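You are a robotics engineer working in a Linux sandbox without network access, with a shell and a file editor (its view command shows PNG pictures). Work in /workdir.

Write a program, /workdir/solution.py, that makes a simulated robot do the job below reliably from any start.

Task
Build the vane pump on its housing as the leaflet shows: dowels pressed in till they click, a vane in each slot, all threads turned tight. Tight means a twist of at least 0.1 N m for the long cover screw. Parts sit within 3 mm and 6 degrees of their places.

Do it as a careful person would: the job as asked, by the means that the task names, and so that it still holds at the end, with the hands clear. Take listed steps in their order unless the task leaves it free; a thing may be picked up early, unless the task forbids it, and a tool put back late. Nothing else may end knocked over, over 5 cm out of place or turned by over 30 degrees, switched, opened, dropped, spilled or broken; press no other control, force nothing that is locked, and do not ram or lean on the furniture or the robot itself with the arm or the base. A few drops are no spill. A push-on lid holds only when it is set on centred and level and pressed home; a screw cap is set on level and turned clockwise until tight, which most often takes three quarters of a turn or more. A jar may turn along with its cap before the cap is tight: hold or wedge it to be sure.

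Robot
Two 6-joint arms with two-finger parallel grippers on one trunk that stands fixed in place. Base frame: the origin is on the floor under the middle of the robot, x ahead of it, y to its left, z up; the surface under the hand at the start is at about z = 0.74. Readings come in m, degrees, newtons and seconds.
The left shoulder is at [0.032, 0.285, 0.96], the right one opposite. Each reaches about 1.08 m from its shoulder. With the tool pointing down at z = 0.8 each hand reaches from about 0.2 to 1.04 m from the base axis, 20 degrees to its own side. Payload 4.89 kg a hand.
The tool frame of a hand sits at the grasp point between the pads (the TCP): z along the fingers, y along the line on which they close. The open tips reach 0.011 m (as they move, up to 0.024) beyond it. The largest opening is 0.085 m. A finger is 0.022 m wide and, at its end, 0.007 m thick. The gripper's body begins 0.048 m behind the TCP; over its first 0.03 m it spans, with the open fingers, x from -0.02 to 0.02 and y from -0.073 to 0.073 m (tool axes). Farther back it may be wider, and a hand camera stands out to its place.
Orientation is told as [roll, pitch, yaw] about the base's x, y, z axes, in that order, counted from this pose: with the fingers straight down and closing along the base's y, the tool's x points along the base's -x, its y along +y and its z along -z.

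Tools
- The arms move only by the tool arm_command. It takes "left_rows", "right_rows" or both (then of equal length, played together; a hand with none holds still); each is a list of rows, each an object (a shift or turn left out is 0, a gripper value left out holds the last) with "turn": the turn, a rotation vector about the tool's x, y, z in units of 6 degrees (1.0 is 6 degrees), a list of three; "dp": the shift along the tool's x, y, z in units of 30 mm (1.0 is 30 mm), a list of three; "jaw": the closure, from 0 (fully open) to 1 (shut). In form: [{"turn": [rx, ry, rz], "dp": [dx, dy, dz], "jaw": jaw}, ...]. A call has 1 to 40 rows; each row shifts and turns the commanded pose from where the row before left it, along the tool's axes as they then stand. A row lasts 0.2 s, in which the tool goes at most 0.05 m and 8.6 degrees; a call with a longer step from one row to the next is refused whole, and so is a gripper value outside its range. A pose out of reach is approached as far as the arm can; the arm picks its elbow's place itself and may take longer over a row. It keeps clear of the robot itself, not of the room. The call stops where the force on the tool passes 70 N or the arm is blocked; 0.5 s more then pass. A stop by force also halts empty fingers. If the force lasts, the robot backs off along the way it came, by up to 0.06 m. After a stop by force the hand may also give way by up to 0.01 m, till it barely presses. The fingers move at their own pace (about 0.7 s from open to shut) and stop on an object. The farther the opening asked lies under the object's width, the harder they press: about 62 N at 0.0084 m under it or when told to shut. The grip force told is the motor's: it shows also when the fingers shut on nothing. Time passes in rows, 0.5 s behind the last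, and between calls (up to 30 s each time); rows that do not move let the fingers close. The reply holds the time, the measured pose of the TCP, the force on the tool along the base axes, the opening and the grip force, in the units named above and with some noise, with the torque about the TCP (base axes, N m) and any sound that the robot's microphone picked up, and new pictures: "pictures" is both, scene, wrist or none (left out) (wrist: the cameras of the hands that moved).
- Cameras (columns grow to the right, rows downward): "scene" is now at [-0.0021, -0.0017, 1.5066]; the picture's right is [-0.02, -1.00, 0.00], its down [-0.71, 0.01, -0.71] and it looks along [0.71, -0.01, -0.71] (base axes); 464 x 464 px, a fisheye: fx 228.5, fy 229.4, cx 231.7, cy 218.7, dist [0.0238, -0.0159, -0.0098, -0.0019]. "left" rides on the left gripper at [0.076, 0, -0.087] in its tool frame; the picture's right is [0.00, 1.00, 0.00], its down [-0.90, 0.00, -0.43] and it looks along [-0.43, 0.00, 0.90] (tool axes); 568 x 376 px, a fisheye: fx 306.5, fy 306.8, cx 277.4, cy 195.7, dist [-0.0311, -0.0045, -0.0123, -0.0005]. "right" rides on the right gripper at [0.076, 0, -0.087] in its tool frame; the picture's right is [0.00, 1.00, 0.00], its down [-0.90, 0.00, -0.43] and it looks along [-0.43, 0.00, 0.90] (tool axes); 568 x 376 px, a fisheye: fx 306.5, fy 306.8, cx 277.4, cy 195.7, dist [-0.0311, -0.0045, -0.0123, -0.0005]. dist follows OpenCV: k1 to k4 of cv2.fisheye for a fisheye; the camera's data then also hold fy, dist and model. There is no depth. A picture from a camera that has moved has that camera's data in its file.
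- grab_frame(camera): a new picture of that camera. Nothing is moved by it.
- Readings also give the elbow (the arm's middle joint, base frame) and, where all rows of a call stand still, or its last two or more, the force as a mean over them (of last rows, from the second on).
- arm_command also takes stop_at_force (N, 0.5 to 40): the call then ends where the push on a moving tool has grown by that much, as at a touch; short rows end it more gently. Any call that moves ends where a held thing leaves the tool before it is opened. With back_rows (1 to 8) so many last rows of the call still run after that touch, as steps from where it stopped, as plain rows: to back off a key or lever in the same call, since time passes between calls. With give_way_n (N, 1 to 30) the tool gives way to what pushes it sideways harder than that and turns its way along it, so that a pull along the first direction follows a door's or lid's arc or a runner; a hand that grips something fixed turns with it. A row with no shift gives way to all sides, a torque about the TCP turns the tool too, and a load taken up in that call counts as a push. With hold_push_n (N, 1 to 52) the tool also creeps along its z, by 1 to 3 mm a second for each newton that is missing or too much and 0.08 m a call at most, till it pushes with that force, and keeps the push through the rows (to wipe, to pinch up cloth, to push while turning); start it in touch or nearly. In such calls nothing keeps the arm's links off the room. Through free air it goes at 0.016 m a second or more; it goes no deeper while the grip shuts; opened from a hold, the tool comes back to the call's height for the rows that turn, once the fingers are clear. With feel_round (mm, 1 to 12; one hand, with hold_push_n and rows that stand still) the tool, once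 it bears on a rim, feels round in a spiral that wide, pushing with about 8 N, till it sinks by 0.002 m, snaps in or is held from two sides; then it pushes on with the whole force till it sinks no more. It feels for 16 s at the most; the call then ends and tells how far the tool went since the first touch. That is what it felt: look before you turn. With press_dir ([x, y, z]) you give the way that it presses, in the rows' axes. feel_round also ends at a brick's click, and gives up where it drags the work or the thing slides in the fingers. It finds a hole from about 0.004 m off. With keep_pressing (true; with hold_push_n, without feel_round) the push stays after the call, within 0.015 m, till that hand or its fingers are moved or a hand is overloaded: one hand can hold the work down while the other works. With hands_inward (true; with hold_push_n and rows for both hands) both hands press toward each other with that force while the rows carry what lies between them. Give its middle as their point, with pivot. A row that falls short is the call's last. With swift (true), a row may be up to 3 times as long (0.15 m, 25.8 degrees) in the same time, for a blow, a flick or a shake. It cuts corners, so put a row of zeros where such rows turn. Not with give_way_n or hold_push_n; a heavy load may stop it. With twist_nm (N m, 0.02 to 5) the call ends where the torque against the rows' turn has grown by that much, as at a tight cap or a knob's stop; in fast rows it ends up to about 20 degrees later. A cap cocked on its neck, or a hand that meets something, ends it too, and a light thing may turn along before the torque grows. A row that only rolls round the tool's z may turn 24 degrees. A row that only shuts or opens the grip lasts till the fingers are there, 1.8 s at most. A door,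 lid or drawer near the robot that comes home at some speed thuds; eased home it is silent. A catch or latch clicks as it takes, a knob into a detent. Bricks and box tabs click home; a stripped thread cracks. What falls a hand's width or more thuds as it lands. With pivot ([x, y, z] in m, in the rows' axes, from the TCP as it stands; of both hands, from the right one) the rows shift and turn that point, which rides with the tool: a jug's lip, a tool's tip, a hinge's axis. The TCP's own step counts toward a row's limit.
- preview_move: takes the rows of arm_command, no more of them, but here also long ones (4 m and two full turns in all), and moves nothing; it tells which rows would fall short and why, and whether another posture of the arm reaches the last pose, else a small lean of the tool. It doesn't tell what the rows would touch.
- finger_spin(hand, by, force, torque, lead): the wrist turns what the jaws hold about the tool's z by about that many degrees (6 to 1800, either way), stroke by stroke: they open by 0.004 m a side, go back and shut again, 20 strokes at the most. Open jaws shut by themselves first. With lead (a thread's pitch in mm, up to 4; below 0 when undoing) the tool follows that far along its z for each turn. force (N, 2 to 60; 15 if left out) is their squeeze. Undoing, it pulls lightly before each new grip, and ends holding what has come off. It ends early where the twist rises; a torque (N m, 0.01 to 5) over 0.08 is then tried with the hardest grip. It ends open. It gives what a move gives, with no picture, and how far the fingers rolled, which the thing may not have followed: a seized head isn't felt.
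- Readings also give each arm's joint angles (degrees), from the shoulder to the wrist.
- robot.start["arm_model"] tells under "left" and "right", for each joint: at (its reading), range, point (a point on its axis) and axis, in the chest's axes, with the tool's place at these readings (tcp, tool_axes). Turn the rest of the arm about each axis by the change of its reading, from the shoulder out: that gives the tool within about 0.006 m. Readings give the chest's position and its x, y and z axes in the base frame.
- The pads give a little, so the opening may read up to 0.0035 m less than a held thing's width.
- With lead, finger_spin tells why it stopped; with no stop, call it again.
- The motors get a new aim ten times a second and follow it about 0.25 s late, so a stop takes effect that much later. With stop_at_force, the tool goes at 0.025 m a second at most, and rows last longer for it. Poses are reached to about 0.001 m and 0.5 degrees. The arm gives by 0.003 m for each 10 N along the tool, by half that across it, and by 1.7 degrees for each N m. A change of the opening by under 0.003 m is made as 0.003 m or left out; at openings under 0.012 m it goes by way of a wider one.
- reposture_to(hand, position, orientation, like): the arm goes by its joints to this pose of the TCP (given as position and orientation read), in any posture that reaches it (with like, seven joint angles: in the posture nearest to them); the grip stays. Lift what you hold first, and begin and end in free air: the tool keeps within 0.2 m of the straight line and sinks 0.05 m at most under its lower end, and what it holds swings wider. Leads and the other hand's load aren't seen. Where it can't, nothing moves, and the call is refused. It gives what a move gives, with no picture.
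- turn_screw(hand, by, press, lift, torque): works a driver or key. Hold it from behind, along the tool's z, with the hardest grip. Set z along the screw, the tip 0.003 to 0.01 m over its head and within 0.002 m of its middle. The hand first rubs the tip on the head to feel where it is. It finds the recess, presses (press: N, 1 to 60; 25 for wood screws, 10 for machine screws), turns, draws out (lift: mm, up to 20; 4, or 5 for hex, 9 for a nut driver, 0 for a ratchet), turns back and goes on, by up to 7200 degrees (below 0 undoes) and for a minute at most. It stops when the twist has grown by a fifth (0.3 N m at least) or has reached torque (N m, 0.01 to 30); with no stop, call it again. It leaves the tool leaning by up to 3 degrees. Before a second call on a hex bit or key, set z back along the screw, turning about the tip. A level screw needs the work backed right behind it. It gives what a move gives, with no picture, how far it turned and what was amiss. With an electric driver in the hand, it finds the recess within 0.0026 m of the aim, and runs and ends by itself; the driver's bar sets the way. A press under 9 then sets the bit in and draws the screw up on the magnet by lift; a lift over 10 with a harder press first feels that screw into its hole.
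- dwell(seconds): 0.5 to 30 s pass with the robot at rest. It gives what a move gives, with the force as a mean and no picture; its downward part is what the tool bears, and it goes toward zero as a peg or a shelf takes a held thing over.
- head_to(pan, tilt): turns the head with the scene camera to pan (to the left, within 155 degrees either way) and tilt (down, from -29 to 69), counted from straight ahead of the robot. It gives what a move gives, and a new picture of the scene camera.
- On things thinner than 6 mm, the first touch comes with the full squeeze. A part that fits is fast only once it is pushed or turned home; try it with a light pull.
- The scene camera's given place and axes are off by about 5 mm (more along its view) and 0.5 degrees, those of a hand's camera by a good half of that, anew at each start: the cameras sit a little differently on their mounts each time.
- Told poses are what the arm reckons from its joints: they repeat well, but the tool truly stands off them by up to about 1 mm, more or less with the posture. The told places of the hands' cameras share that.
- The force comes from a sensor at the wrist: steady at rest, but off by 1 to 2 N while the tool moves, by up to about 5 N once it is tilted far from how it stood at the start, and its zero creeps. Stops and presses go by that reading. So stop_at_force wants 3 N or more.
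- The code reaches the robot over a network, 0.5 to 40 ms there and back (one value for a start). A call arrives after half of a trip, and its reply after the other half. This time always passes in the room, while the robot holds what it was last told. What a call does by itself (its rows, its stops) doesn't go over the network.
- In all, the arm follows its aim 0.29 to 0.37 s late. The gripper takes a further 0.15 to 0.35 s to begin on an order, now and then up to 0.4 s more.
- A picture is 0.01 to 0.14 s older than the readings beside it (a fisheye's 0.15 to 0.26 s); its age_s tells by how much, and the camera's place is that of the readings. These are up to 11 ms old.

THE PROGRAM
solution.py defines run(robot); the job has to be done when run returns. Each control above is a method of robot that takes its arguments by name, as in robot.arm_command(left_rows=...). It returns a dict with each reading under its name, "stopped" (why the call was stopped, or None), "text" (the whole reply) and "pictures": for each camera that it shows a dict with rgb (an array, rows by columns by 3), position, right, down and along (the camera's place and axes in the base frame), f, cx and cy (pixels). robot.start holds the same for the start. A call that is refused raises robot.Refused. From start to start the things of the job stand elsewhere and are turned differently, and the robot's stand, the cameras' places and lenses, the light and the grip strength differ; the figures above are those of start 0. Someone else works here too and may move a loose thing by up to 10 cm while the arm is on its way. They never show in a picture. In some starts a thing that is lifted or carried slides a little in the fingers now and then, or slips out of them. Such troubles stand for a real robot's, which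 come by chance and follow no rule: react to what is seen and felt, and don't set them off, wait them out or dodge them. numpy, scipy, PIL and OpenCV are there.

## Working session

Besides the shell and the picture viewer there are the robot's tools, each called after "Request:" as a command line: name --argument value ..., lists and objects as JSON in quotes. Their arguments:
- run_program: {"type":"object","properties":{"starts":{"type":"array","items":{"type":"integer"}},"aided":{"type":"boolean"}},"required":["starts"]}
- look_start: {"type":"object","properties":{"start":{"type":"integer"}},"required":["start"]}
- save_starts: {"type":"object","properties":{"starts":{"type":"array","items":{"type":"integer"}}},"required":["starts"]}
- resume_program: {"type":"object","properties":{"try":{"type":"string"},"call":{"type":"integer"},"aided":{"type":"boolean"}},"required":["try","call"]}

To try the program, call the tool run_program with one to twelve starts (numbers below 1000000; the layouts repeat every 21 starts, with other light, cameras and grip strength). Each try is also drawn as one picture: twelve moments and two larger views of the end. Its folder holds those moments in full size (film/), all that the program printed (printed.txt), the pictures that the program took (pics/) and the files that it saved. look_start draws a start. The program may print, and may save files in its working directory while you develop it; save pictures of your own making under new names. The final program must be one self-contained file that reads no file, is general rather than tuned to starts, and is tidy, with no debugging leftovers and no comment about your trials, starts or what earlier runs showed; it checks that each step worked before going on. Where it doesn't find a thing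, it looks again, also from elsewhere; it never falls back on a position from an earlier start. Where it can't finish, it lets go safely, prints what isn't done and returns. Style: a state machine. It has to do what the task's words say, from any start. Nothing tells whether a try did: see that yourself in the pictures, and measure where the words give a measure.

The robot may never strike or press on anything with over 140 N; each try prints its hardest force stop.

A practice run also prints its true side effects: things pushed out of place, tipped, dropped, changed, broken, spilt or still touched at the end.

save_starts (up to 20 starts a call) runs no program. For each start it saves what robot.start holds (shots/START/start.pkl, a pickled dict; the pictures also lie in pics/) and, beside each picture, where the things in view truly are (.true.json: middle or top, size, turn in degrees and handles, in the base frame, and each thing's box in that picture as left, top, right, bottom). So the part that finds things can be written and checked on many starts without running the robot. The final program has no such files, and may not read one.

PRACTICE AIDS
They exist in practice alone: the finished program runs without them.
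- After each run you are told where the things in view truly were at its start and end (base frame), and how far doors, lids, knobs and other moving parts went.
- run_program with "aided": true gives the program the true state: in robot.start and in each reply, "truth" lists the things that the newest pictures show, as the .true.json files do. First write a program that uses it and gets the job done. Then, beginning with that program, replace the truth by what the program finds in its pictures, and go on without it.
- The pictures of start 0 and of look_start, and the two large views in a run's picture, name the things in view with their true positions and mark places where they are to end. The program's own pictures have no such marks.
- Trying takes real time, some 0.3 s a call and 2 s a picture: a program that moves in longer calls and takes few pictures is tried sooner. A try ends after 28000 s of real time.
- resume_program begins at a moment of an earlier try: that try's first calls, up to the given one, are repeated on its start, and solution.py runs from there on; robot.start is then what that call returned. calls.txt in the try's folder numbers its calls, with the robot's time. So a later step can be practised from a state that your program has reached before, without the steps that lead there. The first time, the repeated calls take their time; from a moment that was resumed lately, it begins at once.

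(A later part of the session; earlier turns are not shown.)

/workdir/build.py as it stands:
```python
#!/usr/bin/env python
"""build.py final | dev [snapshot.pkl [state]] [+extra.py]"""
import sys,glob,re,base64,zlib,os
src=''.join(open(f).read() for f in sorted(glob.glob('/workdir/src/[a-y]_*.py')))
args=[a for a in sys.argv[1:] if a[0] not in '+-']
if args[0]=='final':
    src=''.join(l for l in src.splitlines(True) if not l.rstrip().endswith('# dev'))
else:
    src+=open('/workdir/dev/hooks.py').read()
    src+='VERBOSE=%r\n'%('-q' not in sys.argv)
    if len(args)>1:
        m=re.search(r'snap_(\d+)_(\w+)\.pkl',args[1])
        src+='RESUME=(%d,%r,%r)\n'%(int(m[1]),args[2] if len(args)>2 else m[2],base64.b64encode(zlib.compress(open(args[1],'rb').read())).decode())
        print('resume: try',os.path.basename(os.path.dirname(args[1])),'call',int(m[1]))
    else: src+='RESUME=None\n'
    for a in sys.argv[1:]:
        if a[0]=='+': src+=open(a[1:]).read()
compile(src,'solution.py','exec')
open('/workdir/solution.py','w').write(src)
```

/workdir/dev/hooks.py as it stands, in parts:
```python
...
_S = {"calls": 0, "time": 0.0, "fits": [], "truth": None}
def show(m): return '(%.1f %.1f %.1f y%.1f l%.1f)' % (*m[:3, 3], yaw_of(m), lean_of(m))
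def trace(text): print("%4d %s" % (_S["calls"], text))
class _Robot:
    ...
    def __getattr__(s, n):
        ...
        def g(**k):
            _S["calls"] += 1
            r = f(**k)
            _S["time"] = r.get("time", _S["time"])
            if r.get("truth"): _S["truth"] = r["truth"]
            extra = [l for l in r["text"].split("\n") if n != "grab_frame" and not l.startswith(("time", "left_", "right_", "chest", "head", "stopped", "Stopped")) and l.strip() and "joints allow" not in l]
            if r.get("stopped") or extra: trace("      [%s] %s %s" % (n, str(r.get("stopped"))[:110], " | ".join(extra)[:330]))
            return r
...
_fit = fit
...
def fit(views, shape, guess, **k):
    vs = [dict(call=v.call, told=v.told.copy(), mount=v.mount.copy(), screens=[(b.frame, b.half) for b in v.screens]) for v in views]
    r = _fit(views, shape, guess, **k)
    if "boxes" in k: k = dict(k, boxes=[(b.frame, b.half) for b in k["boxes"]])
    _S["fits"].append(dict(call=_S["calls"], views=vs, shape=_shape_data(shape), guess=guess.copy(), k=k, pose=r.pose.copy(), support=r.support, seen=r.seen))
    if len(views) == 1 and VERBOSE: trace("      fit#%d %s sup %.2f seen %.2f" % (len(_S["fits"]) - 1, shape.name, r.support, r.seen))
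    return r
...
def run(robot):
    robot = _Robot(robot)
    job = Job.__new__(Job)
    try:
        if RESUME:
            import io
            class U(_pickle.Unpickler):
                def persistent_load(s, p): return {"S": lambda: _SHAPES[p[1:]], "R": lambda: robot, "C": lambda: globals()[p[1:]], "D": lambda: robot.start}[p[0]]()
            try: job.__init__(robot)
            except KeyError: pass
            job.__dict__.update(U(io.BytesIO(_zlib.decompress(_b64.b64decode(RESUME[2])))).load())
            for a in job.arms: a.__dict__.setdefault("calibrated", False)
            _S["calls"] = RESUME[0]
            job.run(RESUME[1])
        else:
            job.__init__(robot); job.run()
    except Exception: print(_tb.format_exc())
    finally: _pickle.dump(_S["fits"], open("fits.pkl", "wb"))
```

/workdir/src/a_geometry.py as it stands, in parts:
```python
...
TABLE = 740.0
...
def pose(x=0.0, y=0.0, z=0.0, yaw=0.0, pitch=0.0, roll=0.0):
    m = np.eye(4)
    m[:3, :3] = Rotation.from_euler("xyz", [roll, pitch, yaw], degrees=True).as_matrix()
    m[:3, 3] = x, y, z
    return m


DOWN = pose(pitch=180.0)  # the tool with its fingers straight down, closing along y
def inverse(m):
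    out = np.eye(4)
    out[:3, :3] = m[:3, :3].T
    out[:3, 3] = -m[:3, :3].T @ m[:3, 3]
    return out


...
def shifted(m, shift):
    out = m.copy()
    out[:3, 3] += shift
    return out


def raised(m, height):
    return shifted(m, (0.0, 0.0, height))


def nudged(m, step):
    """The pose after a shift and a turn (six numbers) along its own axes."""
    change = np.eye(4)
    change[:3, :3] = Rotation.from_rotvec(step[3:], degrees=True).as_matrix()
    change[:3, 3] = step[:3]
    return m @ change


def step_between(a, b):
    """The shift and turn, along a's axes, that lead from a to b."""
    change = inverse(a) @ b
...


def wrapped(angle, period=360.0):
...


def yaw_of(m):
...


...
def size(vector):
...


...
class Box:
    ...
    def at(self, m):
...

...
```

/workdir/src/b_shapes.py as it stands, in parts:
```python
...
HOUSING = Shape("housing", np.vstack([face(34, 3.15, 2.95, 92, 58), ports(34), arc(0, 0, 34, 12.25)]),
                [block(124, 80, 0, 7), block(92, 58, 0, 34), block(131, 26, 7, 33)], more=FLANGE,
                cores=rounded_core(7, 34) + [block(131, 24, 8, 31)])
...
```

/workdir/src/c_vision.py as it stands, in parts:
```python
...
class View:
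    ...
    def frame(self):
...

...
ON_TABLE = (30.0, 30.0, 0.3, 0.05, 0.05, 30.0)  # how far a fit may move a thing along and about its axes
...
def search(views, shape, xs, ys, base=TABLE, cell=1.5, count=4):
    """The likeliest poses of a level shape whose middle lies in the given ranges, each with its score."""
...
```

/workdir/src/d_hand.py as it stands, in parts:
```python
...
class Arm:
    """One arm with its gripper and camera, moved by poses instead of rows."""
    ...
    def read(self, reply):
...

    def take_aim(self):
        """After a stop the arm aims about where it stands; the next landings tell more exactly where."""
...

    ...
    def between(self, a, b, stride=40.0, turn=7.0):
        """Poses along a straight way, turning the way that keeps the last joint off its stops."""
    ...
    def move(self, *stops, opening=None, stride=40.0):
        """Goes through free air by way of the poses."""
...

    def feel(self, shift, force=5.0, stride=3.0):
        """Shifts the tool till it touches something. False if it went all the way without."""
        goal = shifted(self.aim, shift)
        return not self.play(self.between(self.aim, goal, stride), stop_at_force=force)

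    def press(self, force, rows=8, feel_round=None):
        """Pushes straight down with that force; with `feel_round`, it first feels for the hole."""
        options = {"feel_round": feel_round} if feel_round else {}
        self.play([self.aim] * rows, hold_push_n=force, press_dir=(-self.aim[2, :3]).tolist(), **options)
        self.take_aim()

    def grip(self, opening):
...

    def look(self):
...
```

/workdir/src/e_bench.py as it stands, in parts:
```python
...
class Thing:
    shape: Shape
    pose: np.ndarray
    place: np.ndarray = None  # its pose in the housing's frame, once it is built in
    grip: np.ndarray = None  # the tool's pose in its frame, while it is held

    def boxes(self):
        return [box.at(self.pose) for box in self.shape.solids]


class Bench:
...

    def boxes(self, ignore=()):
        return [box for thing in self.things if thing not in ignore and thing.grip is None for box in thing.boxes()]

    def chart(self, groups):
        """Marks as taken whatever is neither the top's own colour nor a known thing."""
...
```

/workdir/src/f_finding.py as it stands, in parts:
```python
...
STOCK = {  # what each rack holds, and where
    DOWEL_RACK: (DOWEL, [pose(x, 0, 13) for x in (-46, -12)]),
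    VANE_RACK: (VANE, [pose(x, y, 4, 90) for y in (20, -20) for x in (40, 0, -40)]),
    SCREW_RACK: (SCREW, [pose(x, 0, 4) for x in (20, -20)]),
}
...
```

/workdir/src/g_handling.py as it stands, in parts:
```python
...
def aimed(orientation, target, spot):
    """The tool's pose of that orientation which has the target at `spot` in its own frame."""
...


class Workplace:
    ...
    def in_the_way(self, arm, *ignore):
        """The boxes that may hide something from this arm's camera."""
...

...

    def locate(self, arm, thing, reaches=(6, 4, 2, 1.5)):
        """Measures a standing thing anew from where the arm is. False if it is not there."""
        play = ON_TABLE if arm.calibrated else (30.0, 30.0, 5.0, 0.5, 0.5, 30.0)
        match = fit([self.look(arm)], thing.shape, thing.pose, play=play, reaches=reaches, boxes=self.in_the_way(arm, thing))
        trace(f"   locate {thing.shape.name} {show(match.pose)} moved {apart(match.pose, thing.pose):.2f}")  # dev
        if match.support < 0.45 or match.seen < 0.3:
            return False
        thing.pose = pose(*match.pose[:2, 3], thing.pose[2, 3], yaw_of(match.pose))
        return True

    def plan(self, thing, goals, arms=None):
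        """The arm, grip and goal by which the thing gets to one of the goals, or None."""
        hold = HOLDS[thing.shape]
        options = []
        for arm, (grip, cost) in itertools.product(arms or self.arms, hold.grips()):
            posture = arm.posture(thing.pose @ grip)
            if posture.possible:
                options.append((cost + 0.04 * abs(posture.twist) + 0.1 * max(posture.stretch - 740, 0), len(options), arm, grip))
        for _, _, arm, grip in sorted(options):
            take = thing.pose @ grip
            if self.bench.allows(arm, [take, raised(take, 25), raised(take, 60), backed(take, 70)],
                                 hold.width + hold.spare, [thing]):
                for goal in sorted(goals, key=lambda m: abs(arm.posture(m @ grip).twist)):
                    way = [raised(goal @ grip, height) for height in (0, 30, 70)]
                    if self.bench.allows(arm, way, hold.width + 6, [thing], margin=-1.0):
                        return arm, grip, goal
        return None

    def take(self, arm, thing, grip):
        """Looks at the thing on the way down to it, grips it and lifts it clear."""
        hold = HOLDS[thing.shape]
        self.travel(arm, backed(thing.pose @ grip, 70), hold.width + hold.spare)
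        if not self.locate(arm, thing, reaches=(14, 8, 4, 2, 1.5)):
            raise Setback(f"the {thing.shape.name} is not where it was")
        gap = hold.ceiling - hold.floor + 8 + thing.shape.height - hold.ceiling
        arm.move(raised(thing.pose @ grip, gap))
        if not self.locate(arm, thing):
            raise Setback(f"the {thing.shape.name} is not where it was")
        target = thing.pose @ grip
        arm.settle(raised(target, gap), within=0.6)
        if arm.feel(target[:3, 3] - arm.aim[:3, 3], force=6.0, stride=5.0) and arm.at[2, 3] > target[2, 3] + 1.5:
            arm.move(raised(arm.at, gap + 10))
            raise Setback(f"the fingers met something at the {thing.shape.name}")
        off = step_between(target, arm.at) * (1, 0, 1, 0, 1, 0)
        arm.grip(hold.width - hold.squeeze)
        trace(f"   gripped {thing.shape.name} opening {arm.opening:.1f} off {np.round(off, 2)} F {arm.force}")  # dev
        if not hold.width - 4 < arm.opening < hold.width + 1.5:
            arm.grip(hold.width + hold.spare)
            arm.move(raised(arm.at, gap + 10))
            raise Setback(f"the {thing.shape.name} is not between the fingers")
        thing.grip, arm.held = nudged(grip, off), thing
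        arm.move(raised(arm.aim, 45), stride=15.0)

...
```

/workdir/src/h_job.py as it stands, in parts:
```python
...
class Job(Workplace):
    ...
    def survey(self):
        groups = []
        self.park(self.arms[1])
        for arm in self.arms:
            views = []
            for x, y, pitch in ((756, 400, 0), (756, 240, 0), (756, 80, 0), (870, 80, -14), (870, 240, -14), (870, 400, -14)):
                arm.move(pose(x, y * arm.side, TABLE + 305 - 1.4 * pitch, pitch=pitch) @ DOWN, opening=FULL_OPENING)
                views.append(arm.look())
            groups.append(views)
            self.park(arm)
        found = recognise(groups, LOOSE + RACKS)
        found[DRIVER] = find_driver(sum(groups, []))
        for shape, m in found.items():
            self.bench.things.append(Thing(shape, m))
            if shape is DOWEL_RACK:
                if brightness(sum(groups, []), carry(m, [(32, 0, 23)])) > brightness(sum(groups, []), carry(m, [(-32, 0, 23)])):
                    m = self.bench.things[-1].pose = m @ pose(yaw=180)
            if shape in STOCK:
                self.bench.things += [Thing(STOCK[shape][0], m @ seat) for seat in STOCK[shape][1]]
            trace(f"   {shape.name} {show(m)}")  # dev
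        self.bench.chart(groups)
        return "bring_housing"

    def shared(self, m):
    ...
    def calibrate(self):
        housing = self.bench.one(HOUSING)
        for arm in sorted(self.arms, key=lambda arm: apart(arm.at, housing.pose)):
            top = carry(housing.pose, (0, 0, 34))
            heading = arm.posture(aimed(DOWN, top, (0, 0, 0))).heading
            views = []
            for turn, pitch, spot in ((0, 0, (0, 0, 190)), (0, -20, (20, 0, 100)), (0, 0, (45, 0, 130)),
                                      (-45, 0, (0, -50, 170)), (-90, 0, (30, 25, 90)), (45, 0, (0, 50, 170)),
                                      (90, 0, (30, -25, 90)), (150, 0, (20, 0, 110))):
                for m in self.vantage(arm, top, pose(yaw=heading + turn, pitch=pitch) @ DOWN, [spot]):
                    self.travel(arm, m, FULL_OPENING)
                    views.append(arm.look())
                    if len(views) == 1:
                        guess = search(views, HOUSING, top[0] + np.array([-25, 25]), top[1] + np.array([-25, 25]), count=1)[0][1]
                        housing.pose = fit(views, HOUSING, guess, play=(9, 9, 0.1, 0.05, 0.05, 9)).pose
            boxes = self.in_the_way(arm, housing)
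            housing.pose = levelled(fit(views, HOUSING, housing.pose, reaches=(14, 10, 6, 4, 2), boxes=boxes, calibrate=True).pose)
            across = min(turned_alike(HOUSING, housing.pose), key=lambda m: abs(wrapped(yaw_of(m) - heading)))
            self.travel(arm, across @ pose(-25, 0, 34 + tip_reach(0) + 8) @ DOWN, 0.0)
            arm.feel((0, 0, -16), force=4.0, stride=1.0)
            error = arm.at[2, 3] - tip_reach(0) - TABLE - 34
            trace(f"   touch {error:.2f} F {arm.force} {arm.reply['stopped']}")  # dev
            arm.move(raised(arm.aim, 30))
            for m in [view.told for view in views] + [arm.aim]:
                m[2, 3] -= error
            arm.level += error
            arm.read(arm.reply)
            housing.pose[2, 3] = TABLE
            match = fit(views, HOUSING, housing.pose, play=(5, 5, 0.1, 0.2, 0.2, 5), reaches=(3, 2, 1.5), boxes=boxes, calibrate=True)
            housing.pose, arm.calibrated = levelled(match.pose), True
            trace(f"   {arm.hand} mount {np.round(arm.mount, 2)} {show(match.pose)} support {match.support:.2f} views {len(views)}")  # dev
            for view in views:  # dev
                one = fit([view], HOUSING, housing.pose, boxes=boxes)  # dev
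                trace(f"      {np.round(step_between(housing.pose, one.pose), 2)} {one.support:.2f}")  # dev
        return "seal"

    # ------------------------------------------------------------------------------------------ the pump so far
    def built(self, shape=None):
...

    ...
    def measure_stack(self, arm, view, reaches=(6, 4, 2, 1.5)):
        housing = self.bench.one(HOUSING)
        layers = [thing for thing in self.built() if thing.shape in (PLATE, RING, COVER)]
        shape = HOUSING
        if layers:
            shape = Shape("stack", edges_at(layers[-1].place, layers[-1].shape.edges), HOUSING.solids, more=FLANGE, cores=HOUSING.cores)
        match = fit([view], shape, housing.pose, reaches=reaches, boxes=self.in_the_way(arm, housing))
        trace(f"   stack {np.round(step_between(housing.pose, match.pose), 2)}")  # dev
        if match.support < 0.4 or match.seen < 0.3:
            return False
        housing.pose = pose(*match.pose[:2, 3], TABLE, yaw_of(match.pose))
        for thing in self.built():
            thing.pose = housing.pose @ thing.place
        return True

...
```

View /workdir/view/a.png

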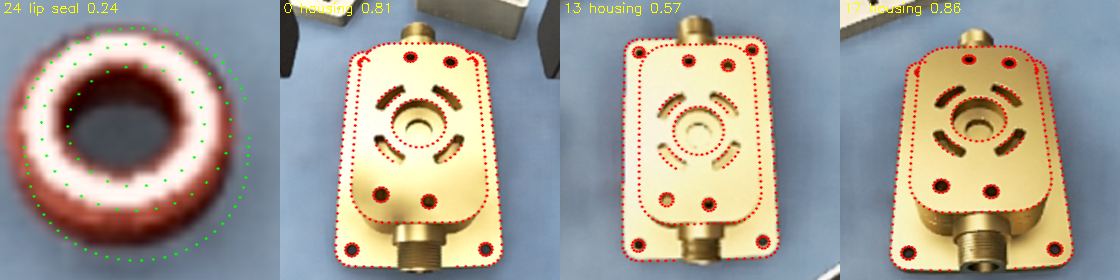

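```bash
cd /workdir/src; python - <<'EOF'
s=open('c_vision.py').read()
s+='''

def search_near(views, shape, guess, within):
    """The likeliest pose that close to the guess, turned as little as its symmetry allows; None if there is none."""
    cell = max(min(size(view.frame[:3, 3] - guess[:3, 3]) for view in views) / 300, shape.radius / 50)
    found = search(views, shape, *(guess[i, 3] + np.array([-within, within]) for i in (0, 1)), guess[2, 3], cell, 1)
    if not found:
        return None
    m = found[0][1]
    return pose(*m[:3, 3], yaw_of(guess) + (wrapped(yaw_of(m) - yaw_of(guess), shape.period) if shape.period else 0))
'''
open('c_vision.py','w').write(s)

s=open('d_hand.py').read()
a=s.index("    def feel("); b=s.index("    def press(")
s=s[:a]+'''    def feel(self, shift, force=5.0, stride=3.0):
        """Shifts the tool till it touches something. False if it went all the way without."""
        start, landings, way = self.aim, self.landings, np.array(shift) / size(shift)
        if self.play(self.between(start, shifted(start, shift), stride), stop_at_force=force):
            return False
        self.aim, self.landings = shifted(start, way * ((self.at[:3, 3] - start[:3, 3]) @ way)), min(landings, 4)
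        return True

'''+s[b:]
open('d_hand.py','w').write(s)

s=open('e_bench.py').read()
s=s.replace('''    grip: np.ndarray = None  # the tool's pose in its frame, while it is held
''','''    grip: np.ndarray = None  # the tool's pose in its frame, while it is held
    rack: "Thing" = None  # what it stands in, if anything
''')
s=s.replace('''    def boxes(self, ignore=()):''','''    def shift(self, thing, m):
        """Notes a standing thing's new pose; what stands in it goes along."""
        m = pose(*m[:2, 3], thing.pose[2, 3], yaw_of(m))
        for other in self.things:
            if other.rack is thing or (other.place is not None and thing.shape is HOUSING):
                other.pose = m @ inverse(thing.pose) @ other.pose
        thing.pose = m

    def boxes(self, ignore=()):''')
open('e_bench.py','w').write(s)

s=open('g_handling.py').read()
a=s.index("    def locate("); b=s.index("    def plan(")
s=s[:a]+'''    def locate(self, arm, thing, view, within=0.0):
        """Measures a standing thing anew, searching `within` that far for it first. False if it is not there."""
        guess = search_near([view], thing.shape, thing.pose, within) if within else thing.pose
        if guess is None:
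            return False
        play = ON_TABLE if arm.calibrated else (30.0, 30.0, 5.0, 0.5, 0.5, 30.0)
        match = fit([view], thing.shape, guess, play=play, reaches=(4, 3, 2, 1.5), boxes=self.in_the_way(arm, thing))
        trace(f"   locate {thing.shape.name} {show(match.pose)} moved {np.round(step_between(thing.pose, match.pose)[[0, 1, 5]], 2)} sup {match.support:.2f}")  # dev
        if match.support < 0.4 or match.seen < 0.25:
            return False
        self.bench.shift(thing, match.pose)
        return True

'''+s[b:]
s=s.replace("if not self.locate(arm, thing, reaches=(14, 8, 4, 2, 1.5)):","if not self.locate(arm, thing.rack or thing, self.look(arm), within=14.0):")
s=s.replace("if not self.locate(arm, thing):","if not self.locate(arm, thing, self.look(arm)):")
s=s.replace("thing.grip, arm.held = nudged(grip, off), thing","thing.grip, thing.rack, arm.held = nudged(grip, off), None, thing")
open('g_handling.py','w').write(s)

s=open('h_job.py').read()
s=s.replace("Thing(STOCK[shape][0], m @ seat) for seat","Thing(STOCK[shape][0], m @ seat, rack=self.bench.things[-1]) for seat")
s=s.replace("        self.bench.chart(groups)\n","        self.bench.chart(groups)\n        self.overview = groups\n")
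s=s.replace("(0, -20, (20, 0, 100)), ","(0, 0, (-20, 0, 100)), ")
s=s.replace('''                        guess = search(views, HOUSING, top[0] + np.array([-25, 25]), top[1] + np.array([-25, 25]), count=1)[0][1]
                        housing.pose = fit(views, HOUSING, guess, play=(9, 9, 0.1, 0.05, 0.05, 9)).pose
''','''                        self.locate(arm, housing, views[0], within=25.0)
''')
s=s.replace('''        return "seal"
''','''        for thing in self.bench.things:
            if thing.rack is None and thing is not housing:
                m = search_near(sum(self.overview, []), thing.shape, thing.pose, 12.0)
                self.bench.shift(thing, thing.pose if m is None else m)
                trace(f"   {thing.shape.name} {show(thing.pose)}")  # dev
        self.bench.chart(self.overview)
        self.overview = None
        return "seal"
''')
s=s.replace('''        housing.pose = pose(*match.pose[:2, 3], TABLE, yaw_of(match.pose))
        for thing in self.built():
            thing.pose = housing.pose @ thing.place
''','''        self.bench.shift(housing, match.pose)
''')
s=s.replace('''            for view in views:  # dev
                one = fit([view], HOUSING, housing.pose, boxes=boxes)  # dev
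                trace(f"      {np.round(step_between(housing.pose, one.pose), 2)} {one.support:.2f}")  # dev
''','''            trace("      " + " ".join(str(np.round(step_between(housing.pose, _fit([view], HOUSING, housing.pose, boxes=boxes).pose)[:2], 2)) for view in views))  # dev
''')
open('h_job.py','w').write(s)
s=open('../dev/hooks.py').read()
s=s.replace('''            for a in job.arms: a.__dict__.setdefault("calibrated", False)\n''','')
s=s.replace('''if r.get("stopped") or extra: trace("      [%s] %s %s" % (n, str(r.get("stopped"))[:110], " | ".join(extra)[:330]))''','''st = r.get("stopped")
            if st and "changed by as much as was asked" in st: st = None
            extra = [l for l in extra if l != r.get("stopped")]
            if st or extra: trace("      [%s] %s %s" % (n, str(st)[:250], " | ".join(extra)[:400]))''')
open('../dev/hooks.py','w').write(s)
EOF
cd ..; ./build.py dev
```

```text
(no output)
```

Request:
run_program --starts '[0]' --aided true

```text
start 0: the program ran to its end; ended at 239 s after 150 calls; force stops 0; side effects: vp dowel is still touched; picture: runs/011_start0/film.png
truly, at the start (base frame, m): vane pump housing middle [0.76, -0.256, 0.757], turned -158.0 degrees; lip seal middle [0.979, 0.449, 0.744], turned 163.0 degrees; bronze port plate middle [0.737, 0.361, 0.744], turned -107.0 degrees; cam ring middle [0.747, -0.01, 0.75], turned -33.0 degrees; slotted rotor middle [0.715, 0.138, 0.765], turned 98.0 degrees; carbon vane middle [0.84, -0.08, 0.754], turned 0.0 degrees; carbon vane middle [0.84, -0.12, 0.754], turned 0.0 degrees; carbon vane middle [0.84, -0.16, 0.754], turned 0.0 degrees; carbon vane middle [0.88, -0.08, 0.754], turned 0.0 degrees; carbon vane middle [0.88, -0.12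, 0.754], turned 0.0 degrees; carbon vane middle [0.88, -0.16, 0.754], turned 0.0 degrees; vane pump cover middle [0.838, 0.147, 0.752], turned -127.0 degrees; stepped dowel middle [0.87, 0.358, 0.776], turned -90.0 degrees; stepped dowel middle [0.87, 0.324, 0.776], turned -90.0 degrees; long cover screw middle [0.87, -0.23, 0.768], turned -90.0 degrees; long cover screw middle [0.87, -0.27, 0.768], turned -90.0 degrees
truly, at the end (base frame, m): vane pump housing middle [0.717, -0.094, 0.757], turned 170.0 degrees; lip seal middle [0.717, -0.094, 0.776], turned 154.0 degrees; bronze port plate middle [0.737, 0.361, 0.744], turned -107.0 degrees; cam ring middle [0.747, -0.01, 0.75], turned -33.0 degrees; slotted rotor middle [0.715, 0.138, 0.765], turned 98.0 degrees; carbon vane middle [0.84, -0.08, 0.754], turned 0.0 degrees; carbon vane middle [0.84, -0.12, 0.754], turned 0.0 degrees; carbon vane middle [0.84, -0.16, 0.754], turned 0.0 degrees; carbon vane middle [0.88, -0.08, 0.754], turned 0.0 degrees; carbon vane middle [0.88, -0.12, 0.754], turned 0.0 degrees; carbon vane middle [0.88, -0.16, 0.754], turned 0.0 degrees; vane pump cover middle [0.838, 0.147, 0.752], turned -127.0 degrees; stepped dowel middle [0.687, -0.111, 0.877], turned -136.0 degrees; stepped dowel middle [0.749, -0.113, 0.792], turned -122.0 degrees; long cover screw middle [0.87, -0.23, 0.768], turned -90.0 degrees; long cover screw middle [0.87, -0.27, 0.768], turned -90.0 degrees
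truly, parts that move: electric cross screwdriver shaft turns from 0 (shut) to 360 (open) degrees: 0 at the start, 0 to 0 on the way, 0 at the end; way bar (green end pushed in: it drives in; red: o slides from -5 (shut) to 5 (open) mm: 5 at the start, 5 to 5 on the way, 5 at the end
  gripped dowel opening 8.0 off [ 0.15  0.    4.28  0.   -0.1  -0.  ] F [ 0.4  0.2 -0.2]
 117       fit#27 dowel sup 0.60 seen 0.36
 117    in hand [ 0.23 -0.03  0.02 -0.01  0.05  0.  ] 0.60
 119       fit#28 housing sup 0.78 seen 0.96
 119    stack [ 0.33  0.77  0.07 -0.   -0.01  0.04]
 119       fit#29 dowel sup 0.33 seen 0.35
 119    in hand [-0.18 -0.02 -0.    0.02 -0.19 -0.  ] 0.33
 121       fit#30 dowel sup 0.46 seen 0.35
 121    in hand [-0.24 -0.05 -0.01  0.01 -0.18 -0.  ] 0.46
 128    settle 5 miss 0.82 [ 0.08 -0.81  2.3   0.    0.1   0.12]
 129    over [-0.4   0.3   9.    0.1   0.02 -0.12] F [0.4 0.  0.6] T [0.03, 0.03, 0.01] open 8.0
 130    over [ 0.87 -3.45 -6.39 -0.85 -0.35 -0.11] F [-0.4  2.8 39.4] T [0.09, 0.08, 0.0] open 7.6
 132 == dowel  t=219 cpu=38
 132    plan left take (869.1 357.8 803.6 y10.1 l0.0) put (681.5 -90.9 814.6 y-34.7 l0.0)
 134       fit#31 dowel rack sup 0.91 seen 0.99
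 134    locate dowel rack (868.9 369.2 740.2 y90.0 l0.0) moved [-0.62  0.1  -0.02] sup 0.91
 136       fit#32 dowel sup 0.88 seen 0.86
 136    locate dowel (868.6 357.6 753.0 y90.0 l0.0) moved [0.36 0.34 0.  ] sup 0.88
 138    settle 1 miss 0.30 [ 0.18  0.16  4.48  0.1   0.2  -0.17]
 140    gripped dowel opening 7.6 off [ 0.18 -0.    2.98  0.    0.3  -0.  ] F [0.6 0.1 0.1]
 142       fit#33 dowel sup 0.60 seen 0.29
 142    in hand [-0.46 -0.07 -0.02  0.02 -0.28  0.  ] 0.60
 144       fit#34 housing sup 0.09 seen 0.92
 144    stack [ 0.54  0.98 -0.    0.    0.    0.27]
 146       fit#35 housing sup 0.13 seen 0.92
 146    stack [ 0.38  0.32 -0.01 -0.    0.   -1.94]
 148       fit#36 housing sup 0.09 seen 0.80
 148    stack [-0.66  0.74 -0.01 -0.   -0.   -1.5 ]
 150       fit#37 housing sup 0.17 seen 0.76
 150    stack [ 0.46  0.46  0.    0.   -0.   -0.06]
Traceback (most recent call last):
  File "solution.py", line 1266, in run
    job.__init__(robot); job.run()
                         ~~~~~~~^^
  File "solution.py", line 1201, in run
    state = getattr(self, state)()
  File "solution.py", line 1168, in dowel
    arm, place = self.bring(self.spare(DOWEL), [pose(x, y, 24)], 10.0)
                 ~~~~~~~~~~^^^^^^^^^^^^^^^^^^^^^^^^^^^^^^^^^^^^^^^^^^^
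  File "solution.py", line 1131, in bring
    self.check_grip(arm, self.sight_stack(arm, goal @ grip))
                         ~~~~~~~~~~~~~~~~^^^^^^^^^^^^^^^^^^
  File "solution.py", line 1121, in sight_stack
    raise Setback("the pump is not where it was")
<run_path>.Setback: the pump is not where it was
```

```bash
cd /workdir; sed -n '/== calibrate/,/ 132 ==/p' runs/011_start0/printed.txt | grep -v "fit#" | cut -c1-170; cd tools; python dbg.py 011 20 21 22 23 26 27 30 34 W=250
```

```text
  42 == calibrate  t=80 cpu=30
  44    locate housing (699.9 -122.7 742.7 y-29.9 l0.1) moved [ 0.42 -2.45 -0.09] sup 0.75
  60    touch 0.17 F [-0.4 -1.1  0.6] stopped in row 12 (right hand): the force on the tool changed by as much as was asked; the commanded pose now lies on the row's line
  61    right mount [ 0.95 -0.26  3.21 -0.19 -0.22  0.05] (702.2 -122.2 740.0 y-29.9 l0.2) support 0.77 views 8
  61       [-0.13 -0.26] [0.25 0.13] [-0.27  0.03] [ 0.28 -0.24] [0.04 0.06] [-0.32  0.07] [0.13 0.11] [ 0.04 -0.07]
  64    locate housing (702.2 -128.2 736.6 y-29.8 l0.2) moved [ 2.97 -5.26  0.16] sup 0.72
  80    touch -0.43 F [0.1 0.8 0.7] stopped in row 14 (left hand): the force on the tool changed by as much as was asked; the commanded pose now lies on the row's line, a
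  81    left mount [ 2.8  -1.28 -4.11 -0.18  0.28  0.09] (702.6 -122.0 740.0 y-29.8 l0.2) support 0.67 views 8
  81       [ 0.9  -1.07] [-0.79 -0.15] [-0.19 -0.61] [0.11 0.33] [0.07 0.05] [0.12 0.11] [-0.06  0.33] [ 0.18 -0.05]
  81    lip seal (979.0 447.8 740.0 y-0.0 l0.0)
  81    port plate (736.0 359.4 740.0 y72.6 l0.0)
  81    cam ring (745.9 -10.7 740.0 y149.0 l0.0)
  81    rotor (715.1 136.5 740.0 y37.5 l0.0)
  81    cover (837.0 146.0 740.0 y53.7 l0.0)
  81    dowel rack (869.0 368.4 740.0 y91.2 l0.0)
  81    vane rack (859.2 -120.4 740.0 y90.0 l0.0)
  81    screw rack (868.9 -250.8 740.0 y90.0 l0.0)
  81    driver in its stand (849.1 -371.1 740.0 y0.0 l0.0)
  81 == seal  t=145 cpu=36
  81    plan left take (976.5 447.8 767.9 y-0.0 l6.0) put (700.4 -120.8 799.8 y-29.8 l6.0)
  83    locate lip seal (977.4 448.3 740.0 y-0.0 l0.0) moved [-1.63  0.54  0.  ] sup 0.76
  85    locate lip seal (978.7 448.1 740.0 y-0.0 l0.0) moved [ 1.3  -0.21 -0.  ] sup 0.67
  86    settle 0 miss 0.46 [-0.04 -0.5  -0.88 -0.08 -0.2   0.2 ]
  88    gripped lip seal opening 23.2 off [ 0.06 -0.   -0.89 -0.   -0.2   0.  ] F [ 0.3 -0.6  0.2]
  90    in hand [ 0.41 -0.24 -0.   -0.02 -0.32  0.  ] 0.54
  92    stack [ 0.3   0.02 -0.04 -0.   -0.01  0.1 ]
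  92    in hand [-0.51 -0.28 -0.02  0.    0.09 -0.  ] 0.49
  94    in hand [-0.11 -0.16 -0.    0.   -0.02 -0.  ] 0.36
  97    settle 2 miss 0.17 [ 0.05 -0.2   0.09 -0.2   0.2   0.  ]
  98    over [-0.45 -0.21  7.99  0.1   0.2   0.01] F [-0.1  0.1  0.4] T [0.01, -0.01, 0.03] open 23.2
 102    stack [-0.11 -0.17 -0.02 -0.   -0.01 -0.05]
 104    tips over top 7.80 [1.  0.2 0.2]
 105    tips over top 6.90 [-10.   11.9  47.2]
 108    stack [-0.27  0.01 -0.06  0.   -0.01  0.02]
 108 == dowel  t=186 cpu=37
 108    plan left take (869.9 322.4 803.6 y11.2 l0.0) put (724.1 -152.9 814.6 y-34.7 l0.0)
 110    locate dowel rack (869.0 369.8 740.3 y90.1 l0.0) moved [ 1.45 -0.1  -1.15] sup 0.98
 112    locate dowel (868.9 323.7 753.0 y90.1 l0.0) moved [-0.13  0.22  0.  ] sup 0.90
 113    settle 0 miss 0.00 [ 0.05  0.1   5.48  0.2  -0.1  -0.15]
 115    gripped dowel opening 8.0 off [ 0.15  0.    4.28  0.   -0.1  -0.  ] F [ 0.4  0.2 -0.2]
 117    in hand [ 0.23 -0.03  0.02 -0.01  0.05  0.  ] 0.60
 119    stack [ 0.33  0.77  0.07 -0.   -0.01  0.04]
 119    in hand [-0.18 -0.02 -0.    0.02 -0.19 -0.  ] 0.33
 121    in hand [-0.24 -0.05 -0.01  0.01 -0.18 -0.  ] 0.46
 128    settle 5 miss 0.82 [ 0.08 -0.81  2.3   0.    0.1   0.12]
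 129    over [-0.4   0.3   9.    0.1   0.02 -0.12] F [0.4 0.  0.6] T [0.03, 0.03, 0.01] open 8.0
 130    over [ 0.87 -3.45 -6.39 -0.85 -0.35 -0.11] F [-0.4  2.8 39.4] T [0.09, 0.08, 0.0] open 7.6
 132 == dowel  t=219 cpu=38
```

View /workdir/view/a.png

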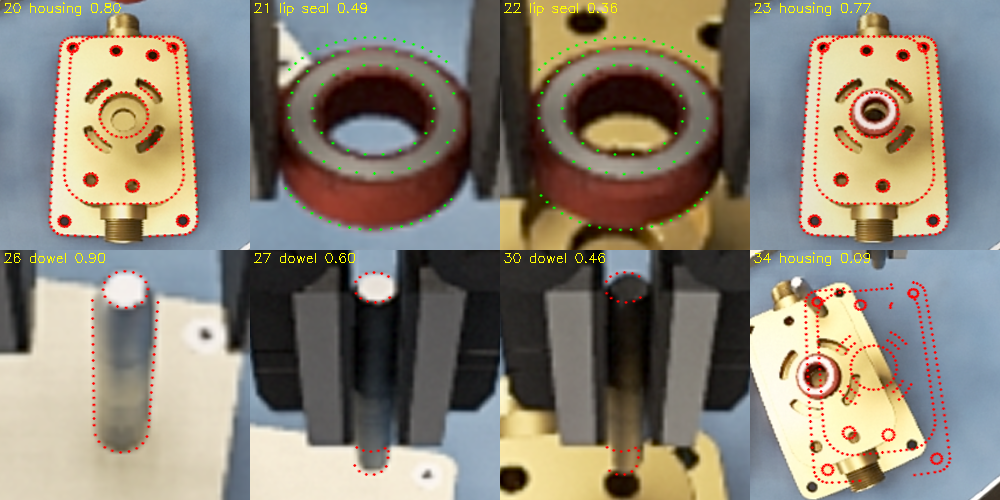

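```bash
cd /workdir; sed -n '96,106p;127,133p' runs/011_start0/calls.txt; cat > dev/x1.py <<'EOF'
def tr(name):
    return [ (np.round(1000*np.array(t['centre'])).tolist(), t['yaw'], t['tilt']) for t in (_S['truth'] or []) if name in t['name']]
def run(robot):
    robot=_Robot(robot); a=Arm(robot,'left'); p0=a.at.copy()
    def pr(t): trace("%s d %s rot %s F %s T %s op %.1f"%(t,np.round(a.at[:3,3]-p0[:3,3],2),np.round(step_between(p0,a.at)[3:],1),a.force,a.reply['left_wrist_torque'],a.opening))
    a.feel((0,0,-8),stride=1.0); pr('touch')
    for i in range(4):
        a.play([raised(a.aim,-1.5)]*4); pr('down')
    a.look(); print(tr('seal'),tr('housing'))
    a.move(raised(a.aim,9)); pr('up')
    a.press(12,feel_round=2); pr('feel'); print(a.reply['text'])
    a.look(); print(tr('seal'),tr('housing'))
    a.play([a.aim]*4); pr('still')
    a.press(25); pr('press25')
    a.look(); print(tr('seal'),tr('housing'))
    a.press(45); pr('press45')
    a.look(); print(tr('seal'),tr('housing'))
    a.play([a.aim]*4); pr('still')
EOF
./build.py dev +dev/x1.py
```

```text
96 169.9 s arm_command
97 171.4 s arm_command
98 173.5 s arm_command
99 174.7 s arm_command
100 176.3 s arm_command
101 177.4 s arm_command
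102 177.4 s grab_frame
103 178.7 s arm_command
104 181.0 s arm_command
105 183.2 s arm_command
106 184.5 s arm_command
127 210.2 s arm_command
128 211.7 s arm_command
129 213.4 s arm_command
130 215.7 s arm_command
131 217.7 s arm_command
132 219.4 s arm_command
133 223.3 s arm_command
```

Request:
resume_program --try "011_start0" --call 97 --aided true

```text
start 0: the program ran to its end; ended at 205 s after 15 calls; force stops 0; side effects: vp housing is still touched; vp seal is still touched; picture: runs/012_start0/film.png
truly, at the start (base frame, m): vane pump housing middle [0.76, -0.256, 0.757], turned -158.0 degrees; lip seal middle [0.979, 0.449, 0.744], turned 163.0 degrees; bronze port plate middle [0.737, 0.361, 0.744], turned -107.0 degrees; cam ring middle [0.747, -0.01, 0.75], turned -33.0 degrees; slotted rotor middle [0.715, 0.138, 0.765], turned 98.0 degrees; carbon vane middle [0.84, -0.08, 0.754], turned 0.0 degrees; carbon vane middle [0.84, -0.12, 0.754], turned 0.0 degrees; carbon vane middle [0.84, -0.16, 0.754], turned 0.0 degrees; carbon vane middle [0.88, -0.08, 0.754], turned 0.0 degrees; carbon vane middle [0.88, -0.12, 0.754], turned 0.0 degrees; carbon vane middle [0.88, -0.16, 0.754], turned 0.0 degrees; vane pump cover middle [0.838, 0.147, 0.752], turned -127.0 degrees; stepped dowel middle [0.87, 0.358, 0.776], turned -90.0 degrees; stepped dowel middle [0.87, 0.324, 0.776], turned -90.0 degrees; long cover screw middle [0.87, -0.23, 0.768], turned -90.0 degrees; long cover screw middle [0.87, -0.27, 0.768], turned -90.0 degrees
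truly, at the end (base frame, m): vane pump housing middle [0.703, -0.122, 0.757], turned 150.0 degrees; lip seal middle [0.703, -0.123, 0.777], turned 136.0 degrees; bronze port plate middle [0.737, 0.361, 0.744], turned -107.0 degrees; cam ring middle [0.747, -0.01, 0.75], turned -33.0 degrees; slotted rotor middle [0.715, 0.138, 0.765], turned 98.0 degrees; carbon vane middle [0.84, -0.08, 0.754], turned 0.0 degrees; carbon vane middle [0.84, -0.12, 0.754], turned 0.0 degrees; carbon vane middle [0.84, -0.16, 0.754], turned 0.0 degrees; carbon vane middle [0.88, -0.08, 0.754], turned 0.0 degrees; carbon vane middle [0.88, -0.12, 0.754], turned 0.0 degrees; vane pump cover middle [0.838, 0.147, 0.752], turned -127.0 degrees; stepped dowel middle [0.87, 0.358, 0.776], turned -90.0 degrees; long cover screw middle [0.87, -0.23, 0.768], turned -90.0 degrees; electric cross screwdriver middle [0.85, -0.371, 0.899], turned 0.0 degrees; vane pump leaflet middle [1.071, 0.089, 0.873], turned -78.0 degrees
truly, parts that move: electric cross screwdriver shaft turns from 0 (shut) to 360 (open) degrees: 0 at the start, 0 to 0 on the way, 0 at the end; way bar (green end pushed in: it drives in; red: o slides from -5 (shut) to 5 (open) mm: 5 at the start, 5 to 5 on the way, 5 at the end
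   1 touch d [ 0.1  0.  -3.1] rot [0.1 0.  0. ] F [-0.1  0.1  0.4] T [0.01, -0.01, 0.03] op 23.2
   2 down d [ 0.1  0.  -3.1] rot [ 0.1 -0.1 -0. ] F [0.  0.1 2.4] T [0.0, 0.0, 0.03] op 23.2
   3 down d [ 0.1  0.  -3.2] rot [ 0.1 -0.1 -0. ] F [-0.7  0.7  5.8] T [0.01, 0.01, 0.02] op 23.2
   4 down d [ 0.2  0.2 -3.8] rot [ 0.1 -0.2 -0. ] F [-1.   1.6  7.7] T [-0.04, 0.04, 0.02] op 23.2
   5 down d [ 0.3  0.3 -4.3] rot [ 0.1 -0.2 -0. ] F [-0.9  1.6  8.6] T [-0.02, 0.05, 0.01] op 23.2
[([703.0, -122.0, 778.0], 134.0, 4)] [([704.0, -121.0, 757.0], 150.0, 0)]
   7 up d [ 0.3  0.2 -0.2] rot [0. 0. 0.] F [ 0.5  0.1 -0.1] T [-0.02, 0.08, -0.01] op 23.2
   8       [arm_command] None the left tool went since the first touch: [0.0003, -0.0008, -0.0019]
   8 feel d [ 0.8 -0.8 -6.1] rot [ 0.  -0.1 -0.6] F [2.8 5.3 7. ] T [0.04, 0.12, 0.04] op 23.2
time: 197.7
left_position: [0.701, -0.1216, 0.7993]
left_orientation: [0.1, -6.1, -29.1]
left_contact_force: [2.8, 5.3, 7.0]
left_mean force: [-0.54, 0.63, 7.23]
left_wrist_torque: [0.04, 0.12, 0.04]
left_opening: 0.0232
left_gripper_force: 11.1
left_joint angles: [31.1, 55.6, 0.0, 60.2, 121.9, 90.4, 2.0]
left_elbow: [0.3571, 0.233, 1.2]
right_position: [0.5501, -0.4494, 1.08]
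right_orientation: [0.0, 0.1, 0.0]
right_contact_force: [0.4, -0.5, 0.1]
right_mean force: [0.24, -0.23, 0.15]
right_wrist_torque: [0.09, 0.05, 0.0]
right_opening: 0.0
right_gripper_force: 48.2
right_joint angles: [-19.3, -1.9, 0.0, 101.1, 99.1, 90.1, -19.2]
right_elbow: [0.049, -0.4091, 1.3849]
left joints allow a turn about the tool's z of: [170.0, -170.0]
the left tool went since the first touch: [0.0003, -0.0008, -0.0019]
chest position: [-0.0001, -0.0001, 0.9598]
chest axes: [[1.0, 0.0, 0.0001], [0.0, 1.0, -0.0002], [-0.0001, 0.0002, 1.0]]
head pan, tilt: [-1.2, 44.9]
[([703.0, -123.0, 777.0], 136.0, 1)] [([703.0, -122.0, 757.0], 150.0, 0)]
  10 still d [ 0.8 -0.8 -6.1] rot [ 0.  -0.1 -0.6] F [2.8 5.3 7.1] T [0.05, 0.12, 0.02] op 23.2
  11 press25 d [ 0.9 -0.8 -6.1] rot [ 0.2 -0.2 -0. ] F [-1.1  8.9 25. ] T [0.06, 0.33, 0.14] op 23.2
[([703.0, -123.0, 777.0], 136.0, 2)] [([703.0, -122.0, 757.0], 150.0, 0)]
  13 press45 d [ 0.9 -0.8 -6.2] rot [ 0.2 -0.1 -0. ] F [-6.  12.5 44.7] T [0.21, 0.58, 0.14] op 23.2
[([703.0, -123.0, 777.0], 136.0, 2)] [([703.0, -122.0, 757.0], 150.0, 0)]
  15 still d [ 0.9 -0.8 -6.2] rot [ 0.2 -0.1 -0. ] F [-5.8 12.5 44.8] T [0.18, 0.61, 0.14] op 23.2
```

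```bash
cd /workdir; cat > dev/x1.py <<'EOF'
def tr(name):
    return [ (np.round(1000*np.array(t['centre'])).tolist(), t['yaw'], t['tilt']) for t in (_S['truth'] or []) if name in t['name']]
def run(robot):
    robot=_Robot(robot); a=Arm(robot,'left'); p0=pose(702.6,-122,774+24.3,-30)@DOWN
    a.mount[:]=[1.67,0.11,-3.61,0.18,0.5,0.59]; a.level=-0.4; a.read(robot.start); a.take_aim()
    def pr(t): trace("%s d %s rot %s F %s T %s op %.1f"%(t,np.round(a.at[:3,3]-p0[:3,3],2),np.round(step_between(p0,a.at)[3:],1),a.force,a.reply['left_wrist_torque'],a.opening))
    def looks(tag,yaws=(0,)):
        a.move(raised(a.aim,30))
        for y in yaws:
            a.move(aimed(pose(yaw=-30+y)@DOWN,(702.6,-122,778),(0,0,50)),opening=85)
            v=a.look(); _pickle.dump((v.rgb.astype(np.uint8),v.told,a.at),open('%s%d.pkl'%(tag,y),'wb'))
        print(tr('seal'),tr('housing'))
    a.feel((0,0,-8),stride=1.0); pr('touch')
    a.grip(36); looks('a',(0,90,-90))
    a.move(raised(p0,20),opening=0); a.move(raised(p0,11))
    a.feel((0,0,-12),stride=1.0); pr('touch')
    a.press(12,feel_round=2); pr('feel')
    a.move(raised(a.aim,10)); a.take_aim()
    looks('b',(0,90))
    a.move(raised(p0,20),opening=0); a.move(raised(p0,11))
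    a.feel((0,0,-12),stride=1.0); pr('touch')
    a.play([a.aim]*15,hold_push_n=52,give_way_n=2); pr('52'); a.take_aim()
    a.move(raised(a.aim,20)); pr('up'); a.take_aim()
    looks('c',(0,90))
EOF
./build.py dev +dev/x1.py
```

```text
(no output)
```

Request:
resume_program --try "011_start0" --call 97 --aided true

```text
start 0: the program ran to its end; ended at 226 s after 29 calls; force stops 0; side effects: none; picture: runs/013_start0/film.png
truly, at the start (base frame, m): vane pump housing middle [0.76, -0.256, 0.757], turned -158.0 degrees; lip seal middle [0.979, 0.449, 0.744], turned 163.0 degrees; bronze port plate middle [0.737, 0.361, 0.744], turned -107.0 degrees; cam ring middle [0.747, -0.01, 0.75], turned -33.0 degrees; slotted rotor middle [0.715, 0.138, 0.765], turned 98.0 degrees; carbon vane middle [0.84, -0.08, 0.754], turned 0.0 degrees; carbon vane middle [0.84, -0.12, 0.754], turned 0.0 degrees; carbon vane middle [0.84, -0.16, 0.754], turned 0.0 degrees; carbon vane middle [0.88, -0.08, 0.754], turned 0.0 degrees; carbon vane middle [0.88, -0.12, 0.754], turned 0.0 degrees; carbon vane middle [0.88, -0.16, 0.754], turned 0.0 degrees; vane pump cover middle [0.838, 0.147, 0.752], turned -127.0 degrees; stepped dowel middle [0.87, 0.358, 0.776], turned -90.0 degrees; stepped dowel middle [0.87, 0.324, 0.776], turned -90.0 degrees; long cover screw middle [0.87, -0.23, 0.768], turned -90.0 degrees; long cover screw middle [0.87, -0.27, 0.768], turned -90.0 degrees
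truly, at the end (base frame, m): vane pump housing middle [0.702, -0.121, 0.757], turned 150.0 degrees; lip seal middle [0.702, -0.121, 0.77], turned 134.0 degrees; bronze port plate middle [0.737, 0.361, 0.744], turned -107.0 degrees; cam ring middle [0.747, -0.01, 0.75], turned -33.0 degrees; slotted rotor middle [0.715, 0.138, 0.765], turned 98.0 degrees; carbon vane middle [0.84, -0.08, 0.754], turned 0.0 degrees; carbon vane middle [0.84, -0.12, 0.754], turned 0.0 degrees; carbon vane middle [0.84, -0.16, 0.754], turned 0.0 degrees; carbon vane middle [0.88, -0.08, 0.754], turned 0.0 degrees; carbon vane middle [0.88, -0.12, 0.754], turned 0.0 degrees; carbon vane middle [0.88, -0.16, 0.754], turned 0.0 degrees; vane pump cover middle [0.838, 0.147, 0.752], turned -127.0 degrees; stepped dowel middle [0.87, 0.358, 0.776], turned -90.0 degrees; stepped dowel middle [0.87, 0.324, 0.776], turned -90.0 degrees; long cover screw middle [0.87, -0.23, 0.768], turned -90.0 degrees; long cover screw middle [0.87, -0.27, 0.768], turned -90.0 degrees
truly, parts that move: electric cross screwdriver shaft turns from 0 (shut) to 360 (open) degrees: 0 at the start, 0 to 0 on the way, 0 at the end
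   1 touch d [-2.3  1.2  4.4] rot [-0.2 -6.  -0.3] F [ 0.3 -0.1  0. ] T [0.02, 0.03, 0.03] op 23.2
[([703.0, -122.0, 778.0], 134.0, 4)] [([704.0, -121.0, 757.0], 150.0, 0)]
  12 touch d [-0.1 -0.1  8. ] rot [-0.2 -0.2  0.2] F [ 0.4 -0.3  1. ] T [0.03, 0.06, 0.02] op 0.0
  13       [arm_command] stopped in row 8 (left hand): it sank and bears again, or is held from two sides; the commanded pose is now the measured one the left tool went since the first touch: [-0.0009, 0.0013, -0.0078]
  13 feel d [-0.9  1.2  0. ] rot [ 0.1 -0.3  0.2] F [ 0.5 -0.3  0.9] T [0.03, 0.06, 0.02] op 0.0
[([703.0, -122.0, 770.0], 134.0, 0)] [([703.0, -122.0, 757.0], 150.0, 0)]
  22 touch d [0.2 0.3 0.1] rot [ 0.1 -0.  -0.2] F [0.2 0.1 1.1] T [-0.01, 0.06, 0.01] op 0.0
  23 52 d [ 0.4  0.1 -0.5] rot [-0.3  0.1 -0.2] F [ 0.5  0.1 52. ] T [0.01, -0.01, -0.01] op 0.0
  24 up d [-0.3  0.6 -0.6] rot [ 0.1  0.6 -0.2] F [ 5.5 -3.9 14.8] T [-0.18, -0.18, -0.01] op 0.0
[([702.0, -121.0, 770.0], 134.0, 0)] [([702.0, -121.0, 757.0], 150.0, 0)]
```

```bash
cd /workdir; cat > dev/x1.py <<'EOF'
def tr(name):
    return [ (np.round(1000*np.array(t['centre'])).tolist(), t['yaw'], t['tilt']) for t in (_S['truth'] or []) if name in t['name']]
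def run(robot):
    robot=_Robot(robot); a=Arm(robot,'left'); p0=a.at.copy()
    def pr(t): trace("%s d %s rot %s F %s T %s op %.1f"%(t,np.round(a.at[:3,3]-p0[:3,3],2),np.round(step_between(p0,a.at)[3:],1),a.force,a.reply['left_wrist_torque'],a.opening))
    def lk(): a.look(); print(tr('dowel'),tr('housing'))
    lk(); a.feel((0,0,-8),stride=1.0); pr('touch'); lk()
    a.press(12,feel_round=3); pr('feel'); lk()
    for f in (20,30,40,50):
        a.play([a.aim]*8,hold_push_n=f,give_way_n=2); pr('press%d'%f); lk()
        if 'click' in a.reply['text']: break
    a.play([a.aim]*8,hold_push_n=2,give_way_n=1); pr('unload')
    a.grip(20); pr('open'); a.take_aim()
    a.move(raised(a.aim,30)); pr('up'); lk()
EOF
./build.py dev +dev/x1.py
```

```text
(no output)
```

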